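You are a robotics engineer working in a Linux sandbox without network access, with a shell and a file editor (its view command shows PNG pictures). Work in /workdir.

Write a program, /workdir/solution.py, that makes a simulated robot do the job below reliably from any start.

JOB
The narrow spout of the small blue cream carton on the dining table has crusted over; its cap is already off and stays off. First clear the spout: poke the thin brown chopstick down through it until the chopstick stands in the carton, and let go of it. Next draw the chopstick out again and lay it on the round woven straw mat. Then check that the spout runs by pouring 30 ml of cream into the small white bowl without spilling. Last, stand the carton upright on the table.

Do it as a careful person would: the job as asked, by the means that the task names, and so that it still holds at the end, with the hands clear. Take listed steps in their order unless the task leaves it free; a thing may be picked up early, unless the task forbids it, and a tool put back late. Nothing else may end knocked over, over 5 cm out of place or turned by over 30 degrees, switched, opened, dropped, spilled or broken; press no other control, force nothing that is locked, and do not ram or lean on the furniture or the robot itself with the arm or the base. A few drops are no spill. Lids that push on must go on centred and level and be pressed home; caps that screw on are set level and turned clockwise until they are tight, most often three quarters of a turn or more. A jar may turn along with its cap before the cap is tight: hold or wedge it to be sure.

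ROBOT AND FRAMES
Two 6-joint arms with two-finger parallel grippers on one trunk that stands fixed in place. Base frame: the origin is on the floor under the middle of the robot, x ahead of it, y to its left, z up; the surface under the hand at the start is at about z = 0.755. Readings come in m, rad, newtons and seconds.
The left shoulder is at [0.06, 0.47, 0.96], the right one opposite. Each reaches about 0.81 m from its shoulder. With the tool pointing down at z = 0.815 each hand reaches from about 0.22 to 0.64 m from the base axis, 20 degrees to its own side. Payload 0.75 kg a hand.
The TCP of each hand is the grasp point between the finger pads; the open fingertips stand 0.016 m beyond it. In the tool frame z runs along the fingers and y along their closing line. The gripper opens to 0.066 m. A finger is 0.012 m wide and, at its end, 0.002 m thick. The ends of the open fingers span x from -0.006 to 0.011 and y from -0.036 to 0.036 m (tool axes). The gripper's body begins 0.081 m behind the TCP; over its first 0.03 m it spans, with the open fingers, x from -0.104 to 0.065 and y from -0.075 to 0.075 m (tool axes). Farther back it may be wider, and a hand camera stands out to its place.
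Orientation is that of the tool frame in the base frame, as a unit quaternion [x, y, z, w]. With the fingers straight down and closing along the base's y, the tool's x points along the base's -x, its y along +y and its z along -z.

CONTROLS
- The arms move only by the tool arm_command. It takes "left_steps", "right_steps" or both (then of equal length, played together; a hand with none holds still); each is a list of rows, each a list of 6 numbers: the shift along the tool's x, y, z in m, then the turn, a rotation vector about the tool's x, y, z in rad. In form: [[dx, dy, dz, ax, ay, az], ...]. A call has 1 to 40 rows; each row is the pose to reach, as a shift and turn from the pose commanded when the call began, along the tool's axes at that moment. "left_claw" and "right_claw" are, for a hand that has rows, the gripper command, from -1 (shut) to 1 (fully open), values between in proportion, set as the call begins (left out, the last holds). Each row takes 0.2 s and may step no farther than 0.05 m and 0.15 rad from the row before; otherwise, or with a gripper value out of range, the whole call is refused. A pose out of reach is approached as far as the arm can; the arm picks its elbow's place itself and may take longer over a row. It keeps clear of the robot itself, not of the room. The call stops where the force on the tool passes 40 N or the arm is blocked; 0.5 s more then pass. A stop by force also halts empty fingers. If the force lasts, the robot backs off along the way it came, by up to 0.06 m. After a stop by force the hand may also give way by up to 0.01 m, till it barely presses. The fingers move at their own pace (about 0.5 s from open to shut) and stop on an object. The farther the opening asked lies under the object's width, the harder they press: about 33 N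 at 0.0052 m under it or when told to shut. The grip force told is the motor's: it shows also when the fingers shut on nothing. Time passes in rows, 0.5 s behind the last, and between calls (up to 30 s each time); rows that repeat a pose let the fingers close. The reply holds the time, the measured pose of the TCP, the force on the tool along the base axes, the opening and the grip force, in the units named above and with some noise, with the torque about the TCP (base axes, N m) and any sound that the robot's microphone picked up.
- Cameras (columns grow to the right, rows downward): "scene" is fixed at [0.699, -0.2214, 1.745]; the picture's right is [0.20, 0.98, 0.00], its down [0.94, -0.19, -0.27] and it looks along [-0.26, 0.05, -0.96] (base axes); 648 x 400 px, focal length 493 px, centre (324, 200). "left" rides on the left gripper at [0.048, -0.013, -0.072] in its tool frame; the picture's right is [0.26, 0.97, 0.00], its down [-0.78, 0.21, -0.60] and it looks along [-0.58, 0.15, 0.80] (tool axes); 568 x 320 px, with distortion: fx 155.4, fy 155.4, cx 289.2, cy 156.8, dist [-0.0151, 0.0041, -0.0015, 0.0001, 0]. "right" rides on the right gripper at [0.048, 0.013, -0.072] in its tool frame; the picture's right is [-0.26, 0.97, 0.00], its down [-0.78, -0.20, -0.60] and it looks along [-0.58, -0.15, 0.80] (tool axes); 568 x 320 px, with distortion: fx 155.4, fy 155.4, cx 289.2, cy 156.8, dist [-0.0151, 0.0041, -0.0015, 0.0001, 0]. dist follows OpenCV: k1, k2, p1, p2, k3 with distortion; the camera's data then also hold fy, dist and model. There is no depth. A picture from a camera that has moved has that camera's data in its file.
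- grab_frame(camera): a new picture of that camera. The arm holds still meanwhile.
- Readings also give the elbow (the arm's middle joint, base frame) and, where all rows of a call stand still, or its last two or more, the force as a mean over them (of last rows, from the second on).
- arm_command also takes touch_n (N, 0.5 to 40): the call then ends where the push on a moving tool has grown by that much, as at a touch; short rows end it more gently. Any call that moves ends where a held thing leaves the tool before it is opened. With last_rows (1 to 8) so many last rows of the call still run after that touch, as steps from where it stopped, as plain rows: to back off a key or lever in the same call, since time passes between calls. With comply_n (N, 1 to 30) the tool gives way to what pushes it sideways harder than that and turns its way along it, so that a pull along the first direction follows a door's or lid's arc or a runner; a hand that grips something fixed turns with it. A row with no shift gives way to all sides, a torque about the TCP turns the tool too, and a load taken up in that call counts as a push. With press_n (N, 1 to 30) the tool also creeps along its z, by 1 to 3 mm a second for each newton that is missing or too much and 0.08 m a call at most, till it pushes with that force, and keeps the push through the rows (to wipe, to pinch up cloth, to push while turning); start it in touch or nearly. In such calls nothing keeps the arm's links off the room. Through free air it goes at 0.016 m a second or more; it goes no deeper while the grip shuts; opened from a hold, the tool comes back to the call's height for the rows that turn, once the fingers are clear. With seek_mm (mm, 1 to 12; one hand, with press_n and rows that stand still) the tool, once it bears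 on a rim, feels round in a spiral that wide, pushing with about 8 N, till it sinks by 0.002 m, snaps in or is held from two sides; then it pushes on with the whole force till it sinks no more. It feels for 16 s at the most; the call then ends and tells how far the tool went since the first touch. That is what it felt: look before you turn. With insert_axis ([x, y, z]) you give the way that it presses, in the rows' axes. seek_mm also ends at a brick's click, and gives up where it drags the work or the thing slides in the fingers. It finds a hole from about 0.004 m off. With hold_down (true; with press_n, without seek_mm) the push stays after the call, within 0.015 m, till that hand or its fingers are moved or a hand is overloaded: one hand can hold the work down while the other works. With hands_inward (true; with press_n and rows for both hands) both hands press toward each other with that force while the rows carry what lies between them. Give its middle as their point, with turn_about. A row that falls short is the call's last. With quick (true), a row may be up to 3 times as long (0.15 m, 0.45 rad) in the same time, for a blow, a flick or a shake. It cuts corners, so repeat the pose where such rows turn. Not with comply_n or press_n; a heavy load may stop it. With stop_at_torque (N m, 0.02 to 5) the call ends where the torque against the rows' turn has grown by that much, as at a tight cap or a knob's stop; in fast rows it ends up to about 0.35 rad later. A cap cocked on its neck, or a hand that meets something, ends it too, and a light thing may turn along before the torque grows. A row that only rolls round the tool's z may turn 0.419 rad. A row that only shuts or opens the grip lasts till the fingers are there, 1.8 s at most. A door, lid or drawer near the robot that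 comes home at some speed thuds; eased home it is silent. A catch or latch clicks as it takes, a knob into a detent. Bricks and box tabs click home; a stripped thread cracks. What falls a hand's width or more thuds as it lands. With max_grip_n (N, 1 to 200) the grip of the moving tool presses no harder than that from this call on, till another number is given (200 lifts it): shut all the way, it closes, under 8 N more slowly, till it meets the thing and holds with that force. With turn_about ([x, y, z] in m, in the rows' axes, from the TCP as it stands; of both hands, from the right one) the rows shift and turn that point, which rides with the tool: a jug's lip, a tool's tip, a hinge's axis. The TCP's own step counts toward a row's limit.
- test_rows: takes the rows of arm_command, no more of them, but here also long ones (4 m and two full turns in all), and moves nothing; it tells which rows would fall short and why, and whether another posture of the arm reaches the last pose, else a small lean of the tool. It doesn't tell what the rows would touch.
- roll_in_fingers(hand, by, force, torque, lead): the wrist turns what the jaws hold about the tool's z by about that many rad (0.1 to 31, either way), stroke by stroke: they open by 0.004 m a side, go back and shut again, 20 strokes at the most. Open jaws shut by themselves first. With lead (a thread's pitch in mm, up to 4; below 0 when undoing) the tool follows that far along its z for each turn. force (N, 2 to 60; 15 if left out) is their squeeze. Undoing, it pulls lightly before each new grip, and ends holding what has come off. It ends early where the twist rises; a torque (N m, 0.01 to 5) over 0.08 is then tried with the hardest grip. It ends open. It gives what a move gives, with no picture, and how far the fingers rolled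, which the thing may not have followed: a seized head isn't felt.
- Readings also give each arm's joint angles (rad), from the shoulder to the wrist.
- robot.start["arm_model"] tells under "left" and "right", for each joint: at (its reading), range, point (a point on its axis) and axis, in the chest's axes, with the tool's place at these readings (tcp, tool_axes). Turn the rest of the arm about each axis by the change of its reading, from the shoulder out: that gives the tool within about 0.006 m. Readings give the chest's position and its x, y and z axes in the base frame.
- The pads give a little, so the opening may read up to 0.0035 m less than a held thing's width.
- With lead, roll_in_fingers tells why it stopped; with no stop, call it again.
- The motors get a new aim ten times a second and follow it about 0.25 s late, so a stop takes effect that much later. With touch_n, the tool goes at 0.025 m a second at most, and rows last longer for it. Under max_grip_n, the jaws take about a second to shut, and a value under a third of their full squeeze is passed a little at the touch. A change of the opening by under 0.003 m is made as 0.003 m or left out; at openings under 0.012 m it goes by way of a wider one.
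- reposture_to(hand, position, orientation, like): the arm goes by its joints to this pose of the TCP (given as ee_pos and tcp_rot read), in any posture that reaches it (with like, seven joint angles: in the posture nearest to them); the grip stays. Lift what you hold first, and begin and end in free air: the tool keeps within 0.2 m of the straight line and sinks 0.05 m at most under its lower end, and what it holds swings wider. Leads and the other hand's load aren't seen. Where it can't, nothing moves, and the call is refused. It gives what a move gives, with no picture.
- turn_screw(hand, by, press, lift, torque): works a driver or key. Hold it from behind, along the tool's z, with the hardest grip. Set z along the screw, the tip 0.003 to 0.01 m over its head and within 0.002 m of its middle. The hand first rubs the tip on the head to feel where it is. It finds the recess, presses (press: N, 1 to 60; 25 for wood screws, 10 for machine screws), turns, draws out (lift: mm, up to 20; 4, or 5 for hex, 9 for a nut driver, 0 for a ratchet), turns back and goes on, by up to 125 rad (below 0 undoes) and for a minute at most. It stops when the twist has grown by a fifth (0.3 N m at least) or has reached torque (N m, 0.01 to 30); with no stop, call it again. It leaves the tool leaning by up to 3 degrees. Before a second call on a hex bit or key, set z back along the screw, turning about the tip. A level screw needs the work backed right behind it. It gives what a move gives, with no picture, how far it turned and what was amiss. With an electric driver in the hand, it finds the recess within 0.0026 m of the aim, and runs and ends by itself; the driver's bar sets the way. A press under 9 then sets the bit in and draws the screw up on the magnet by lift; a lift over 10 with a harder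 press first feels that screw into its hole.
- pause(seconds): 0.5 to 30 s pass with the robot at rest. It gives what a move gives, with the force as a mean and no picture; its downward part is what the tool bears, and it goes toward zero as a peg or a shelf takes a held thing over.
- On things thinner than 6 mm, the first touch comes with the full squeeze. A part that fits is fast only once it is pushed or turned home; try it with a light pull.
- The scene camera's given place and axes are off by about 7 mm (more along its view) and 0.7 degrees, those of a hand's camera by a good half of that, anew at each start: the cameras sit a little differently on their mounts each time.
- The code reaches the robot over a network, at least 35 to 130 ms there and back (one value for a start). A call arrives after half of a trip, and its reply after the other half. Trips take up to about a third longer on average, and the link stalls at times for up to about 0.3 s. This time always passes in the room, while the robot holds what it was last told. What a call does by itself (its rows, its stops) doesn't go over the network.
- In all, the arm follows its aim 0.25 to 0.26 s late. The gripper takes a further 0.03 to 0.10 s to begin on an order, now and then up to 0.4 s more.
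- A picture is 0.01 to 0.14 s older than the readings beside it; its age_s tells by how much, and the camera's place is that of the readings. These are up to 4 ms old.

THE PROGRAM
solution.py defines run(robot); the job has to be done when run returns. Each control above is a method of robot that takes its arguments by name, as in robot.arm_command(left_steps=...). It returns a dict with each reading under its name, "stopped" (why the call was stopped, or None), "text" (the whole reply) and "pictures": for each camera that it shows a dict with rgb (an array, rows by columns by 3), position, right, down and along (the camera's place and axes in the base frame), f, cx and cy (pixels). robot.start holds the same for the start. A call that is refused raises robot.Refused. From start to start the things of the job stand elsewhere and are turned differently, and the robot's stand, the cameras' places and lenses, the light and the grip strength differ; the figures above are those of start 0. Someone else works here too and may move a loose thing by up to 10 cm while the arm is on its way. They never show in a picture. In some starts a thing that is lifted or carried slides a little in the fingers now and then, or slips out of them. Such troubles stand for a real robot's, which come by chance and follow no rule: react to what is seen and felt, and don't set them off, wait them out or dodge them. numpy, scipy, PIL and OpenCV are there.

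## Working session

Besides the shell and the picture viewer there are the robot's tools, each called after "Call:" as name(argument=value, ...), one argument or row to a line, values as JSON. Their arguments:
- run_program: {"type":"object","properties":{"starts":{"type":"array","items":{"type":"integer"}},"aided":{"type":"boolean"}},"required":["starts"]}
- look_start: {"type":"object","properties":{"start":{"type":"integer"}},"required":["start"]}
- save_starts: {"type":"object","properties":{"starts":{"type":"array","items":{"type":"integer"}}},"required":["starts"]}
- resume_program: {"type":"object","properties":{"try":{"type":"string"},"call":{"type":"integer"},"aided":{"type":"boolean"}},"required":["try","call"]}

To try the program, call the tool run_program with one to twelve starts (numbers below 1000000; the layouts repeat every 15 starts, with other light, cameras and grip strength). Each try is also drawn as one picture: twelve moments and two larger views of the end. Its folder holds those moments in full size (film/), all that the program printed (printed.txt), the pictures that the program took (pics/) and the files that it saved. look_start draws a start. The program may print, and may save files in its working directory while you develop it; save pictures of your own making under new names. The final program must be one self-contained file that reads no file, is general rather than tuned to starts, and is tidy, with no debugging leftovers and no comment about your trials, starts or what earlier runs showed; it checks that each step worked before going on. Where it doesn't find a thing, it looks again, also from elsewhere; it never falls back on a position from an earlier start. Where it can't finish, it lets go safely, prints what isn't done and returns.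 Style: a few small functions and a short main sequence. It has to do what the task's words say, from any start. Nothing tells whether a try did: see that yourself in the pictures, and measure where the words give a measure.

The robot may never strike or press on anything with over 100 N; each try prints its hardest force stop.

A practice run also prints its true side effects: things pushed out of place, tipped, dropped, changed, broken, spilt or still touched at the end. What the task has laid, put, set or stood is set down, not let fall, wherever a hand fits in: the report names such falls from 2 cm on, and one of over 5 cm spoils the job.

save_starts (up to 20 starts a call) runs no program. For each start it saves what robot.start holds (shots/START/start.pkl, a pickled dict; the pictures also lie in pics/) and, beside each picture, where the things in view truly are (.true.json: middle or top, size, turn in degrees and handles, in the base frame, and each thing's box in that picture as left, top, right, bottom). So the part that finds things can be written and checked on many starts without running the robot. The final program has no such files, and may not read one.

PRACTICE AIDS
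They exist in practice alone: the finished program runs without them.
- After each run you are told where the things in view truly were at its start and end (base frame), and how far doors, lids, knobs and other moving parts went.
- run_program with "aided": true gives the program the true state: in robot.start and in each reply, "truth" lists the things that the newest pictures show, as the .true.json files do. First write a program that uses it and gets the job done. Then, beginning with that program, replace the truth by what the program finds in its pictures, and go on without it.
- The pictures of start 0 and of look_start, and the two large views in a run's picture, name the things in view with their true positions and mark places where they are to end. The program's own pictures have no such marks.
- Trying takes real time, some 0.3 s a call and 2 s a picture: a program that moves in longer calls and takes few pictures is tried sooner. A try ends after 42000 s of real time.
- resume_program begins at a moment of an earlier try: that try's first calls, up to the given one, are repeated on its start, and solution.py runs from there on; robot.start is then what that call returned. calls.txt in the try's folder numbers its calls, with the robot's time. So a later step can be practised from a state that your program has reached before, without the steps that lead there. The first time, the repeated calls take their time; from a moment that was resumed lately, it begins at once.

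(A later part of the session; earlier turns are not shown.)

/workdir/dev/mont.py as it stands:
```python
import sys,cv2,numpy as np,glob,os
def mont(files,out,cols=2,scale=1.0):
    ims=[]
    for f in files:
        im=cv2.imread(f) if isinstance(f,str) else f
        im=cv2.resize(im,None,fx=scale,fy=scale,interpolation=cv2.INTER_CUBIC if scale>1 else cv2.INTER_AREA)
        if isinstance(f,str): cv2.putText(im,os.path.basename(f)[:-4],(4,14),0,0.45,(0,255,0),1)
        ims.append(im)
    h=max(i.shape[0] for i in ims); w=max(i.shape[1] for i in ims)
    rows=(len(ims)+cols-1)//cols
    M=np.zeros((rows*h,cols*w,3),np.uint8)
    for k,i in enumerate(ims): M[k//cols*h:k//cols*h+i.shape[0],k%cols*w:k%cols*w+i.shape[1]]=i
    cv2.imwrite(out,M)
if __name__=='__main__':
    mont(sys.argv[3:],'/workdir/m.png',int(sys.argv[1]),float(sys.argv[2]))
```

```bash
cd /workdir; export OMP_NUM_THREADS=1 OPENBLAS_NUM_THREADS=1; cat dev/src038/*.py | cmp - solution.py && echo "solution = src038"; cmp solution.py runs/038_start124/solution.py && echo "solution = what run 038 ran"; for s in 129 131; do echo == $s; grep reposture runs/038_start$s/calls.txt; ls runs/038_start$s/film; done; python dev/mont.py 4 0.6 runs/038_start1{24,25,26,27,28,29,30,31,32,33,34,35}/film/11_*.png
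```

```text
solution = src038
solution = what run 038 ran
== 129
3 2.1 s reposture_to
5 6.0 s reposture_to
257 359.8 s reposture_to
00_0s.png
01_50s.png
02_84s.png
03_140s.png
04_218s.png
05_254s.png
06_303s.png
07_328s.png
08_369s.png
09_446s.png
10_495s.png
11_547s.png
== 131
3 2.0 s reposture_to
5 6.1 s reposture_to
313 432.6 s reposture_to
351 475.4 s reposture_to
384 513.2 s reposture_to
00_0s.png
01_65s.png
02_137s.png
03_238s.png
04_296s.png
05_350s.png
06_431s.png
07_462s.png
08_500s.png
09_538s.png
10_620s.png
11_714s.png
```

View /workdir/m.png

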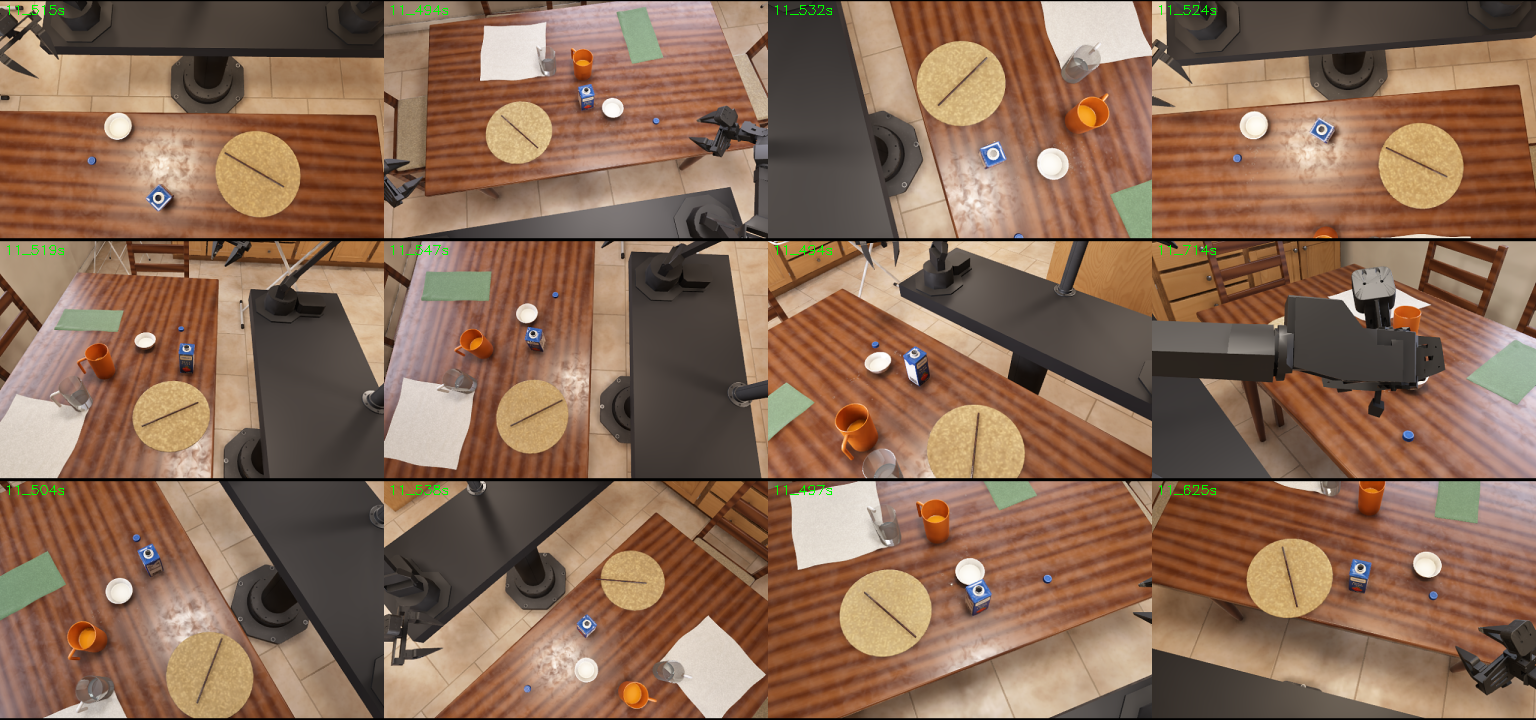

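View /workdir/runs/038_start131/film.png

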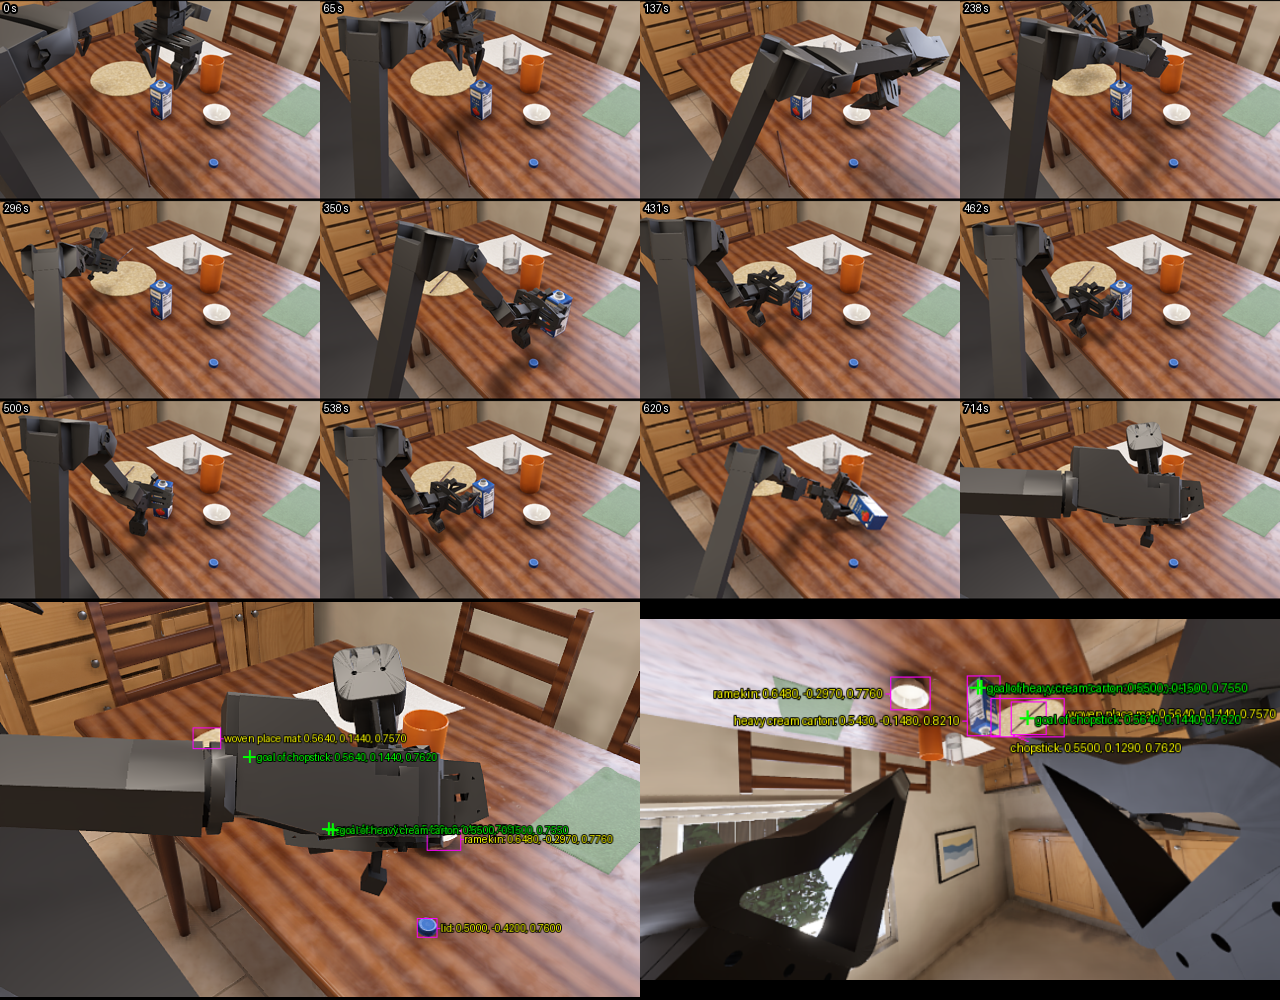

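View /workdir/runs/038_start129/film.png

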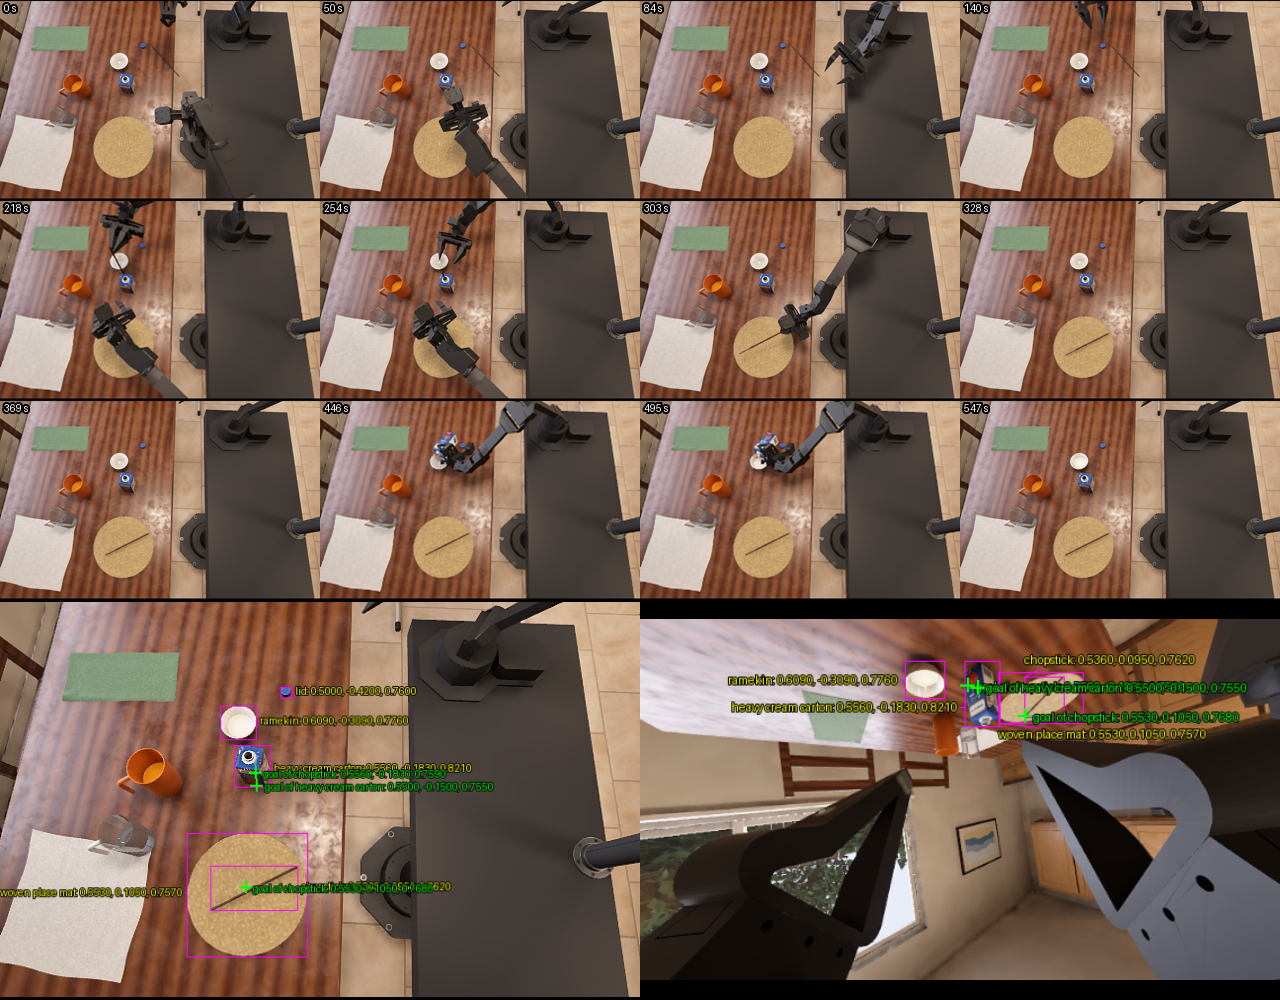

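```bash
cd /workdir/dev; export OMP_NUM_THREADS=1 OPENBLAS_NUM_THREADS=1; cat > y3.py <<'E'
import glob,os,cv2,numpy as np
from mont import mont
pools,stand=[],[]
for s in range(124,136):
    d=f'/workdir/runs/038_start{s}'
    P=sorted((int(os.path.basename(f).split('_')[0]),os.path.basename(f).split('_')[1][:-4],f) for f in glob.glob(d+'/pics/*.png'))
    calls={int(l.split()[0]):l.split()[3] for l in open(d+'/calls.txt') if l[0].isdigit()}
    lone=[p for p in P if p[1]=='right' and calls.get(p[0]-1)=='pause']
    # the last of the long run of gauge pictures
    run=[p for a,p in zip(lone,lone[1:]) if p[0]-a[0]<=4]
    p=run[-3]; im=cv2.imread(p[2]); cv2.putText(im,f'{s} call {p[0]}',(4,18),0,.6,(0,255,0),2); pools.append(im)
    # the left picture right after a lone pause followed by another pause = after letting go
    k=[c for c in calls if calls[c]=='pause' and calls.get(c+1)=='pause']
    q=[p for p in P if k and p[0]>k[0] and p[1]=='left'][0]
    im=cv2.imread(q[2]); cv2.putText(im,f'{s} call {q[0]}',(4,18),0,.6,(0,255,0),2); stand.append(im)
    print(s,p[0],k,q[0])
mont(pools,'/workdir/m.png',3,1); mont(stand,'/workdir/m2.png',3,1)
E
python y3.py; sed -n 262,313p ../runs/038_start131/calls.txt | awk '{printf "%s %s %s; ",$1,$2,$4}'
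```

```text
124 312 [160] 166
125 287 [159] 165
126 327 [198] 199
127 345 [158] 159
128 334 [159] 164
129 382 [160] 166
130 349 [158] 163
131 492 [160] 167
132 299 [171] 176
133 391 [182] 187
134 326 [159] 163
135 363 [226] 229
262 357.2 grab_frame; 263 362.2 arm_command; 264 363.3 pause; 265 363.4 grab_frame; 266 369.9 arm_command; 267 371.1 pause; 268 371.1 grab_frame; 269 371.3 grab_frame; 270 371.4 grab_frame; 271 372.6 pause; 272 372.7 grab_frame; 273 374.7 arm_command; 274 378.1 arm_command; 275 379.7 pause; 276 383.9 arm_command; 277 385.0 pause; 278 385.1 grab_frame; 279 385.2 grab_frame; 280 385.3 grab_frame; 281 386.6 pause; 282 386.6 grab_frame; 283 388.6 arm_command; 284 391.4 arm_command; 285 393.0 pause; 286 396.6 arm_command; 287 397.7 pause; 288 397.8 grab_frame; 289 398.0 grab_frame; 290 398.1 grab_frame; 291 399.3 pause; 292 399.4 grab_frame; 293 401.4 arm_command; 294 405.0 arm_command; 295 406.6 pause; 296 411.2 arm_command; 297 412.3 pause; 298 412.4 grab_frame; 299 418.4 arm_command; 300 419.5 pause; 301 419.6 grab_frame; 302 421.9 arm_command; 303 423.5 arm_command; 304 424.4 arm_command; 305 425.1 arm_command; 306 426.4 arm_command; 307 427.6 arm_command; 308 430.0 arm_command; 309 431.1 pause; 310 431.2 grab_frame; 311 431.3 grab_frame; 312 431.4 grab_frame; 313 432.6 reposture_to; 
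```

View /workdir/m.png

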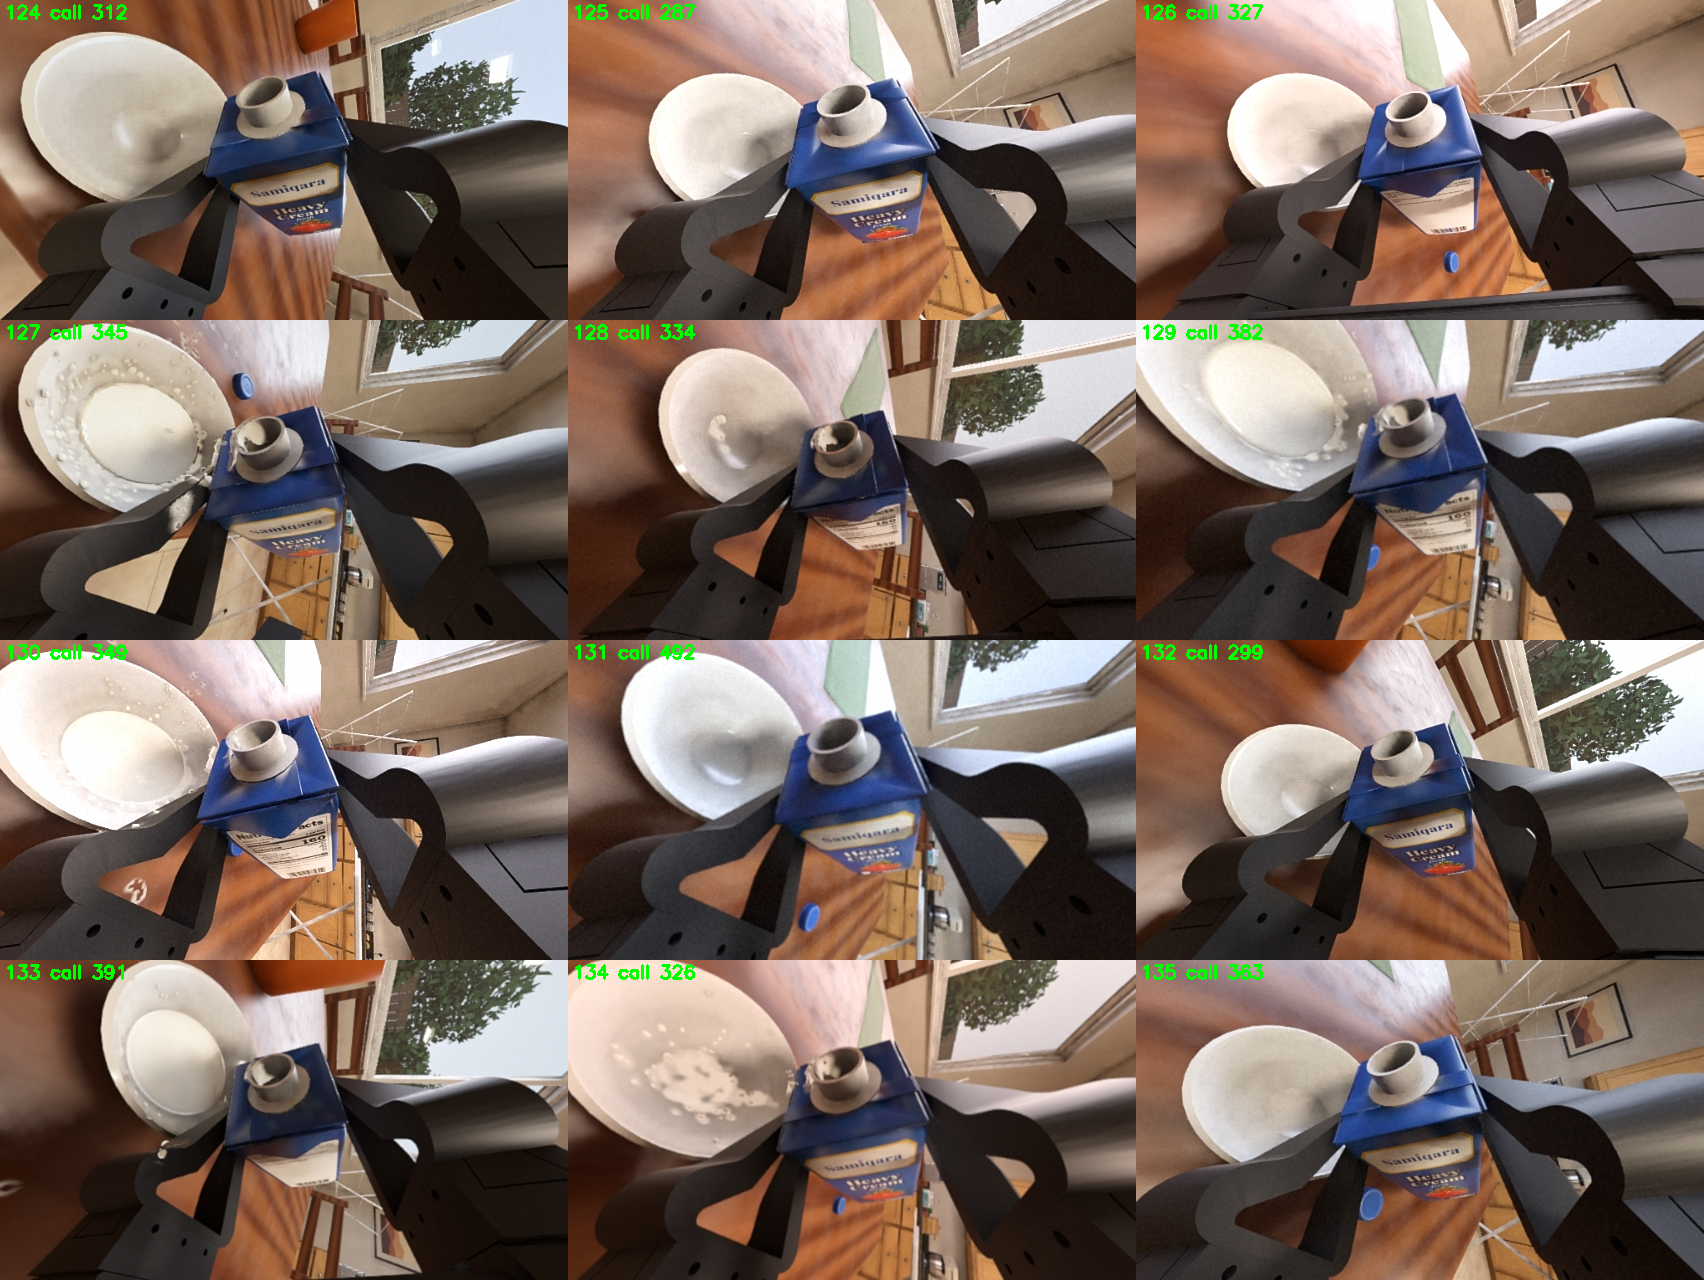

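View /workdir/m2.png

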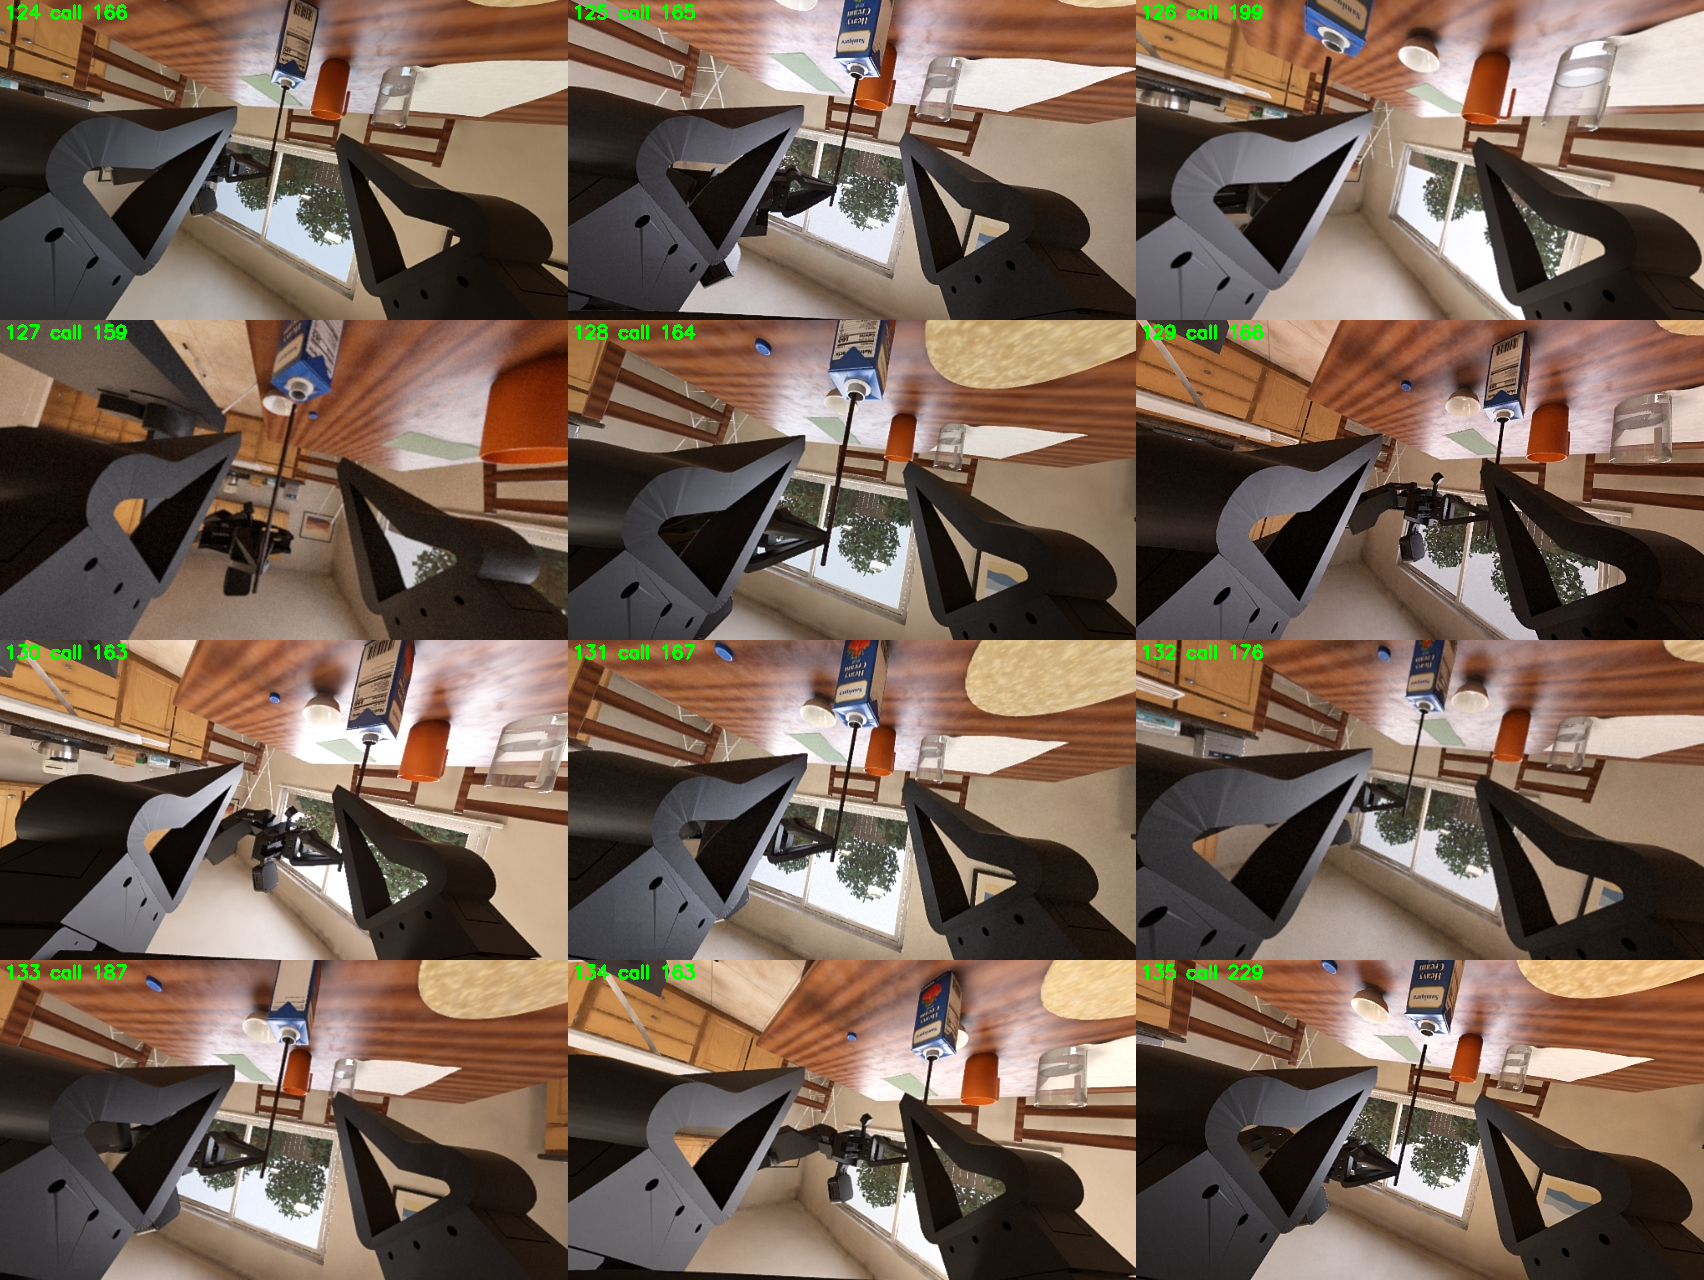

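```bash
cd /workdir/dev; export OMP_NUM_THREADS=1 OPENBLAS_NUM_THREADS=1; cat > y3.py <<'E'
import glob,os,cv2,numpy as np
from mont import mont
pools,stand=[],[]
def pic(p,s):
    im=cv2.imread(p[2]); cv2.putText(im,f'{s} pic {p[0]}',(4,18),0,.6,(0,255,0),2); return im
for s in range(124,136):
    d=f'/workdir/runs/038_start{s}'
    P=sorted((int(os.path.basename(f).split('_')[0]),os.path.basename(f).split('_')[1][:-4],f) for f in glob.glob(d+'/pics/*.png'))
    w=''.join(p[1][0] for p in P)
    end=w.rindex('rrrrrr')+6
    pools.append(pic(P[end-4],s))
    i=w.index('slr',w.index('lls')+3)
    stand.append(pic(P[i+2],s))
    print(s,P[end-4][0],P[i+2][0],w[40:])
mont(pools,'/workdir/m.png',3,1); mont(stand,'/workdir/m2.png',3,1)
E
python y3.py
```

```text
124 396 181 srsrslrslrsrsrslrslrrllsllsllsslrslrllsrslrslrrslslrslslrslrslrslrslrrslrrslrrrrrrrrrrrrrrrrrrrrrrrrrrrrrrrrrrrrrrrrslr
125 371 180 srsrslrslrsrsrslrslrrllsllsllsslrslrllsrslrslrrslslrslslrslrslrslrslrrslrrslrrrrrrrrrrrrrrrrrrrrrrrrrrrrrrrrrslr
126 411 220 srsrslrslrsrsrslrslrslrsrslrsrsrslrslrrllsllsllsslrslrllsrslrslrrslslrslslrslrslrslrslrrslrrslrrrrrrrrrrrrrrrrrrrrrrrrrrrrrrrrrslr
127 372 181 srsrslrslrsrsrslrslrrllsllsllsslrslrllsrslrslrrslslrslslrslrslrslrslrrslrrslrrrrrrrrrrrrrrrrrrrrrrrrrrrrrrrrrslr
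128 398 181 srsrslrslrsrsrslrslrrllsllsllsslrslrllsrslrslrrslslrslslrslrslrslrslrrslrrslrrslrrrrrrrrrrrrrrrrrrrrrrrrrrrrrrrrrrrrrrrslr
129 409 182 srsrslrslrsrsrslrslrrllsllsllsslrslrllsrslrslrrslslrslslrsrslrslrslrslrrslrslrslrslrrslrrslrrrrrrrrrrrrrrrrrrrrrrrrrrrrrrrrrslr
130 384 178 srsrslrslrsrsrslrslrrllsllsllsslrslrllsrslrslrrslslrslslrsrslrslrslrslrrslrrslrrrrrrrrrrrrrrrrrrrrrrrrrrrrrrrrrrrrslr
131 548 182 srsrslrslrsrsrslrslrrllsllsllsslrslrllsrslrslrrslslrslslrslrslrslrslrrslrrslrslrslrrslrrslrrrrslrslrslrsrslrslrrslrslrslrslrrslrslrslrslrrslrrslrrrrrrrrrrrrrrrrrrrrrrrrrrrrrrrrrrrrslr
132 391 192 srsrslrslrsrsrslrslrrllsllsllsllsslrslrllsrslrslrrslslrslslrslrslrslrslrrslrrslrrrrrrrrrrrrrrrrrrrrrrrrrrrrrrrrrrrslr
133 418 202 srsrslrslrsrsrslrslrrllsllsllsllsllsslrslrllsrslrslrrslslrslslrsrslrslrslrslrrslrrslrrrrrrrrrrrrrrrrrrrrrrrrrrrrrrrrrrrrrrrslr
134 377 179 srsrslrslrsrsrslrslrrllsllsllsslrslrllsrslrslrrslslrslslrslrslrslrslrrslrrslrrrrrrrrrrrrrrrrrrrrrrrrrrrrrrrrrrrslr
135 433 254 srsrslrslrsrsrslrslrrllsllsllsllsllsllsllsllsllsslrslrllsrslrslrrslslrslslrslrslrslrslrrslrrslrrrrrrrrrrrrrrrrrrrrrrrrrrrrrrslr
```

View /workdir/m.png

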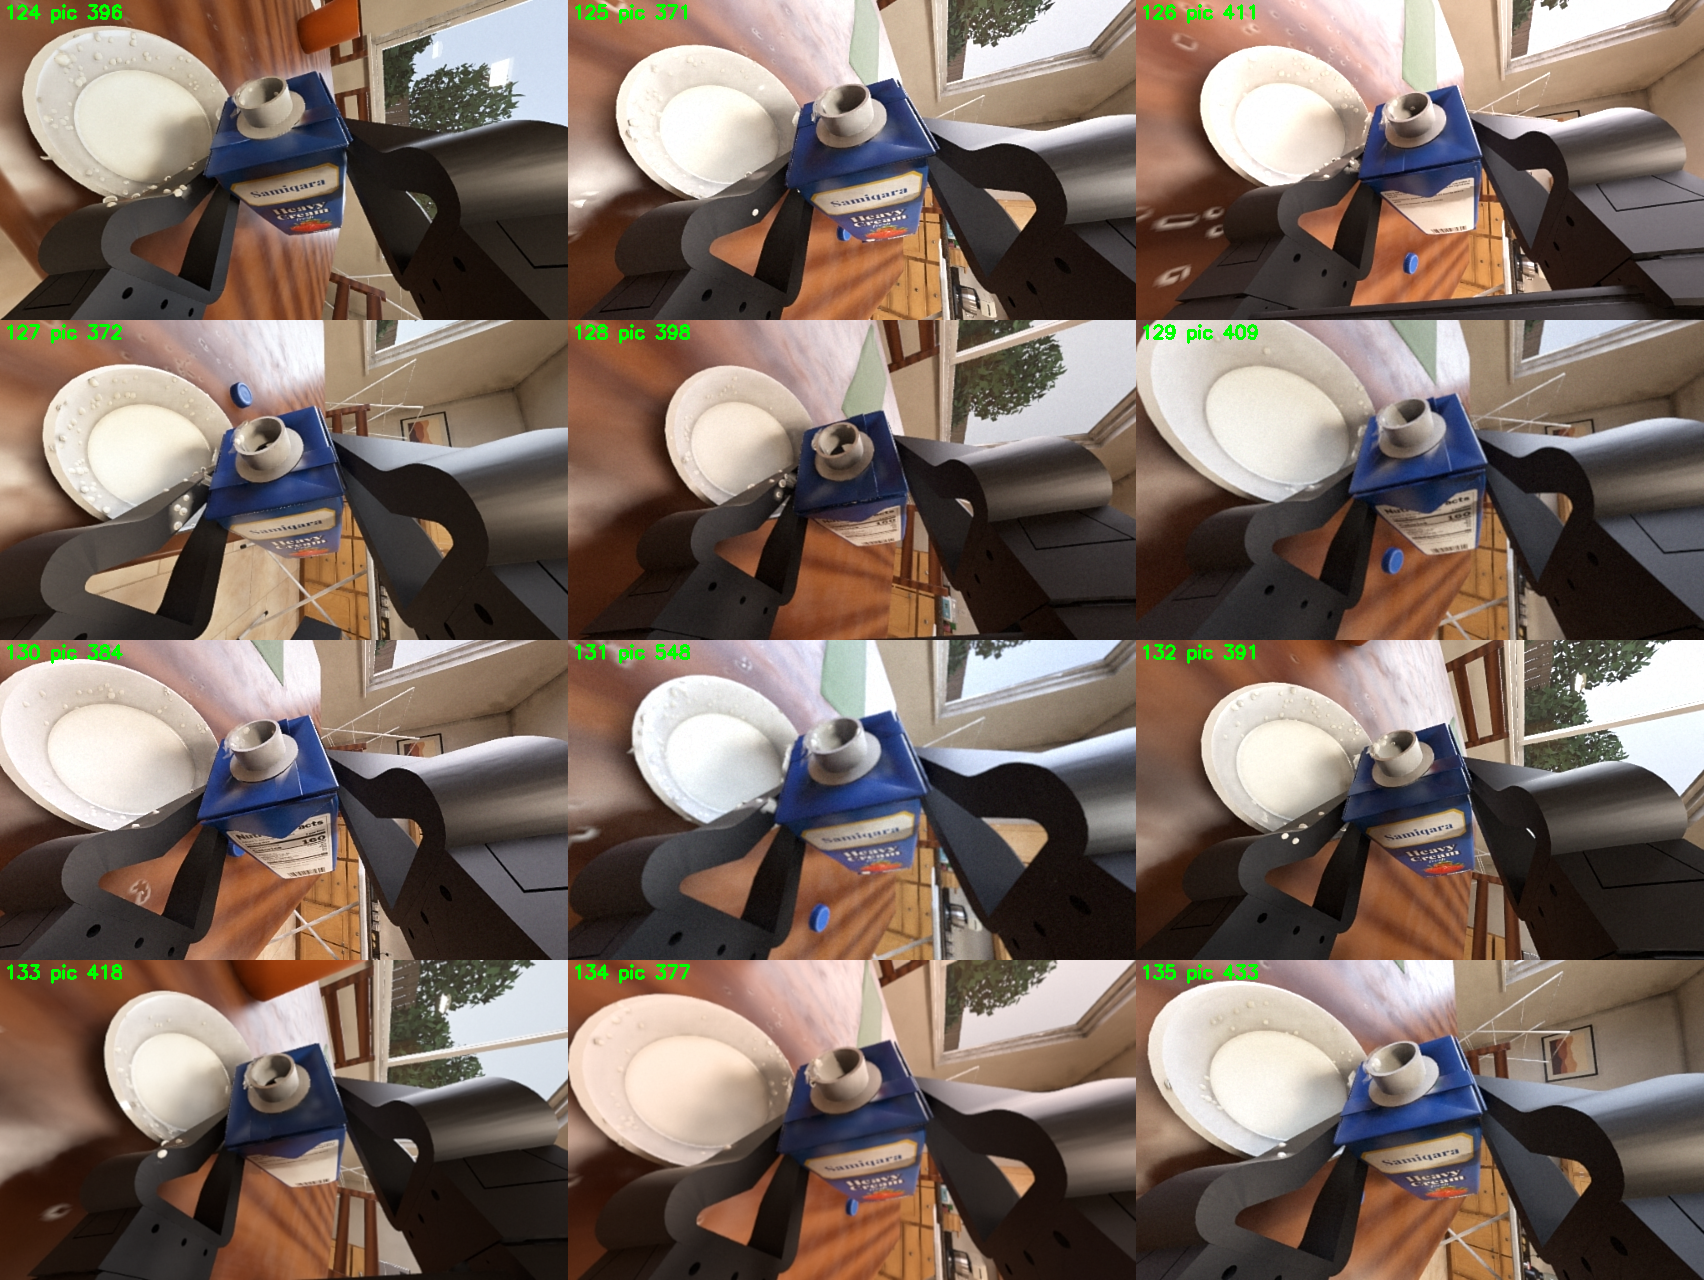

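View /workdir/m2.png

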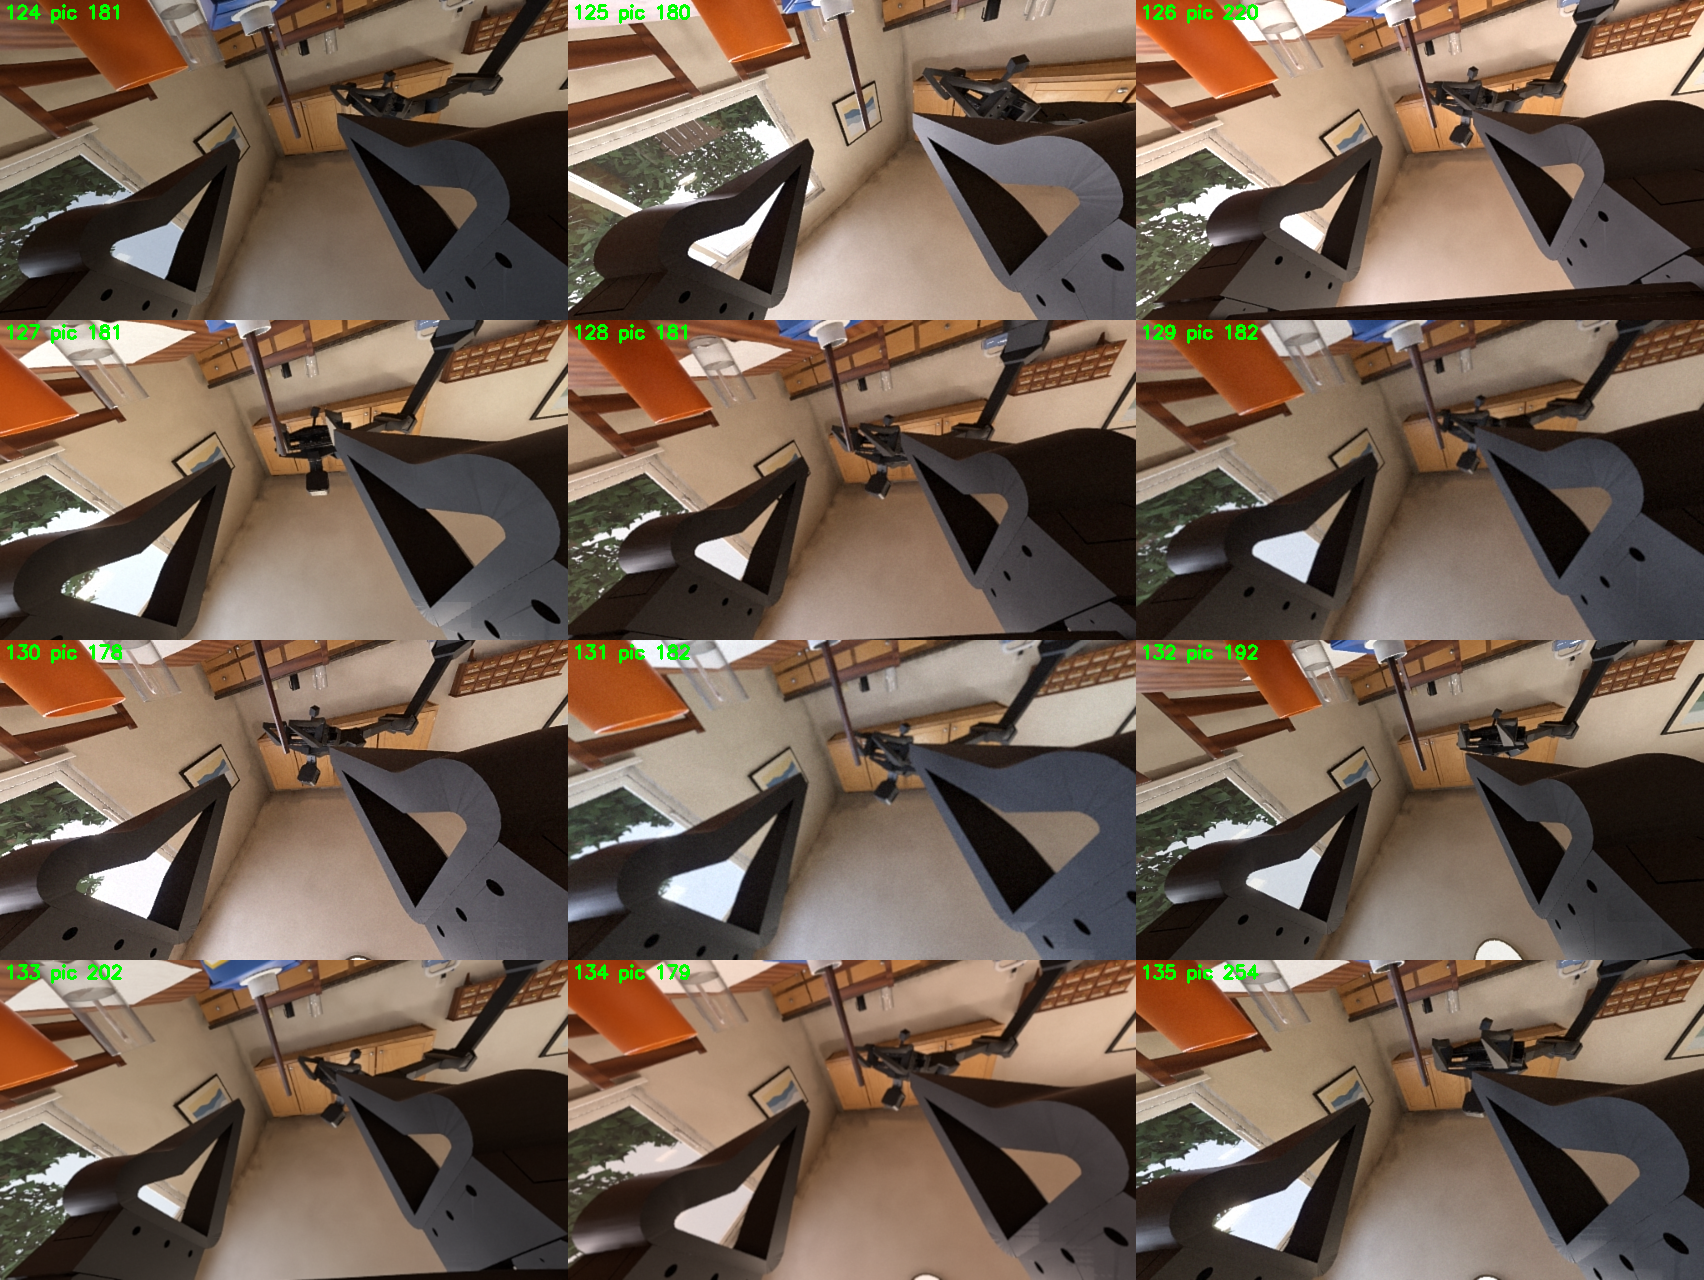

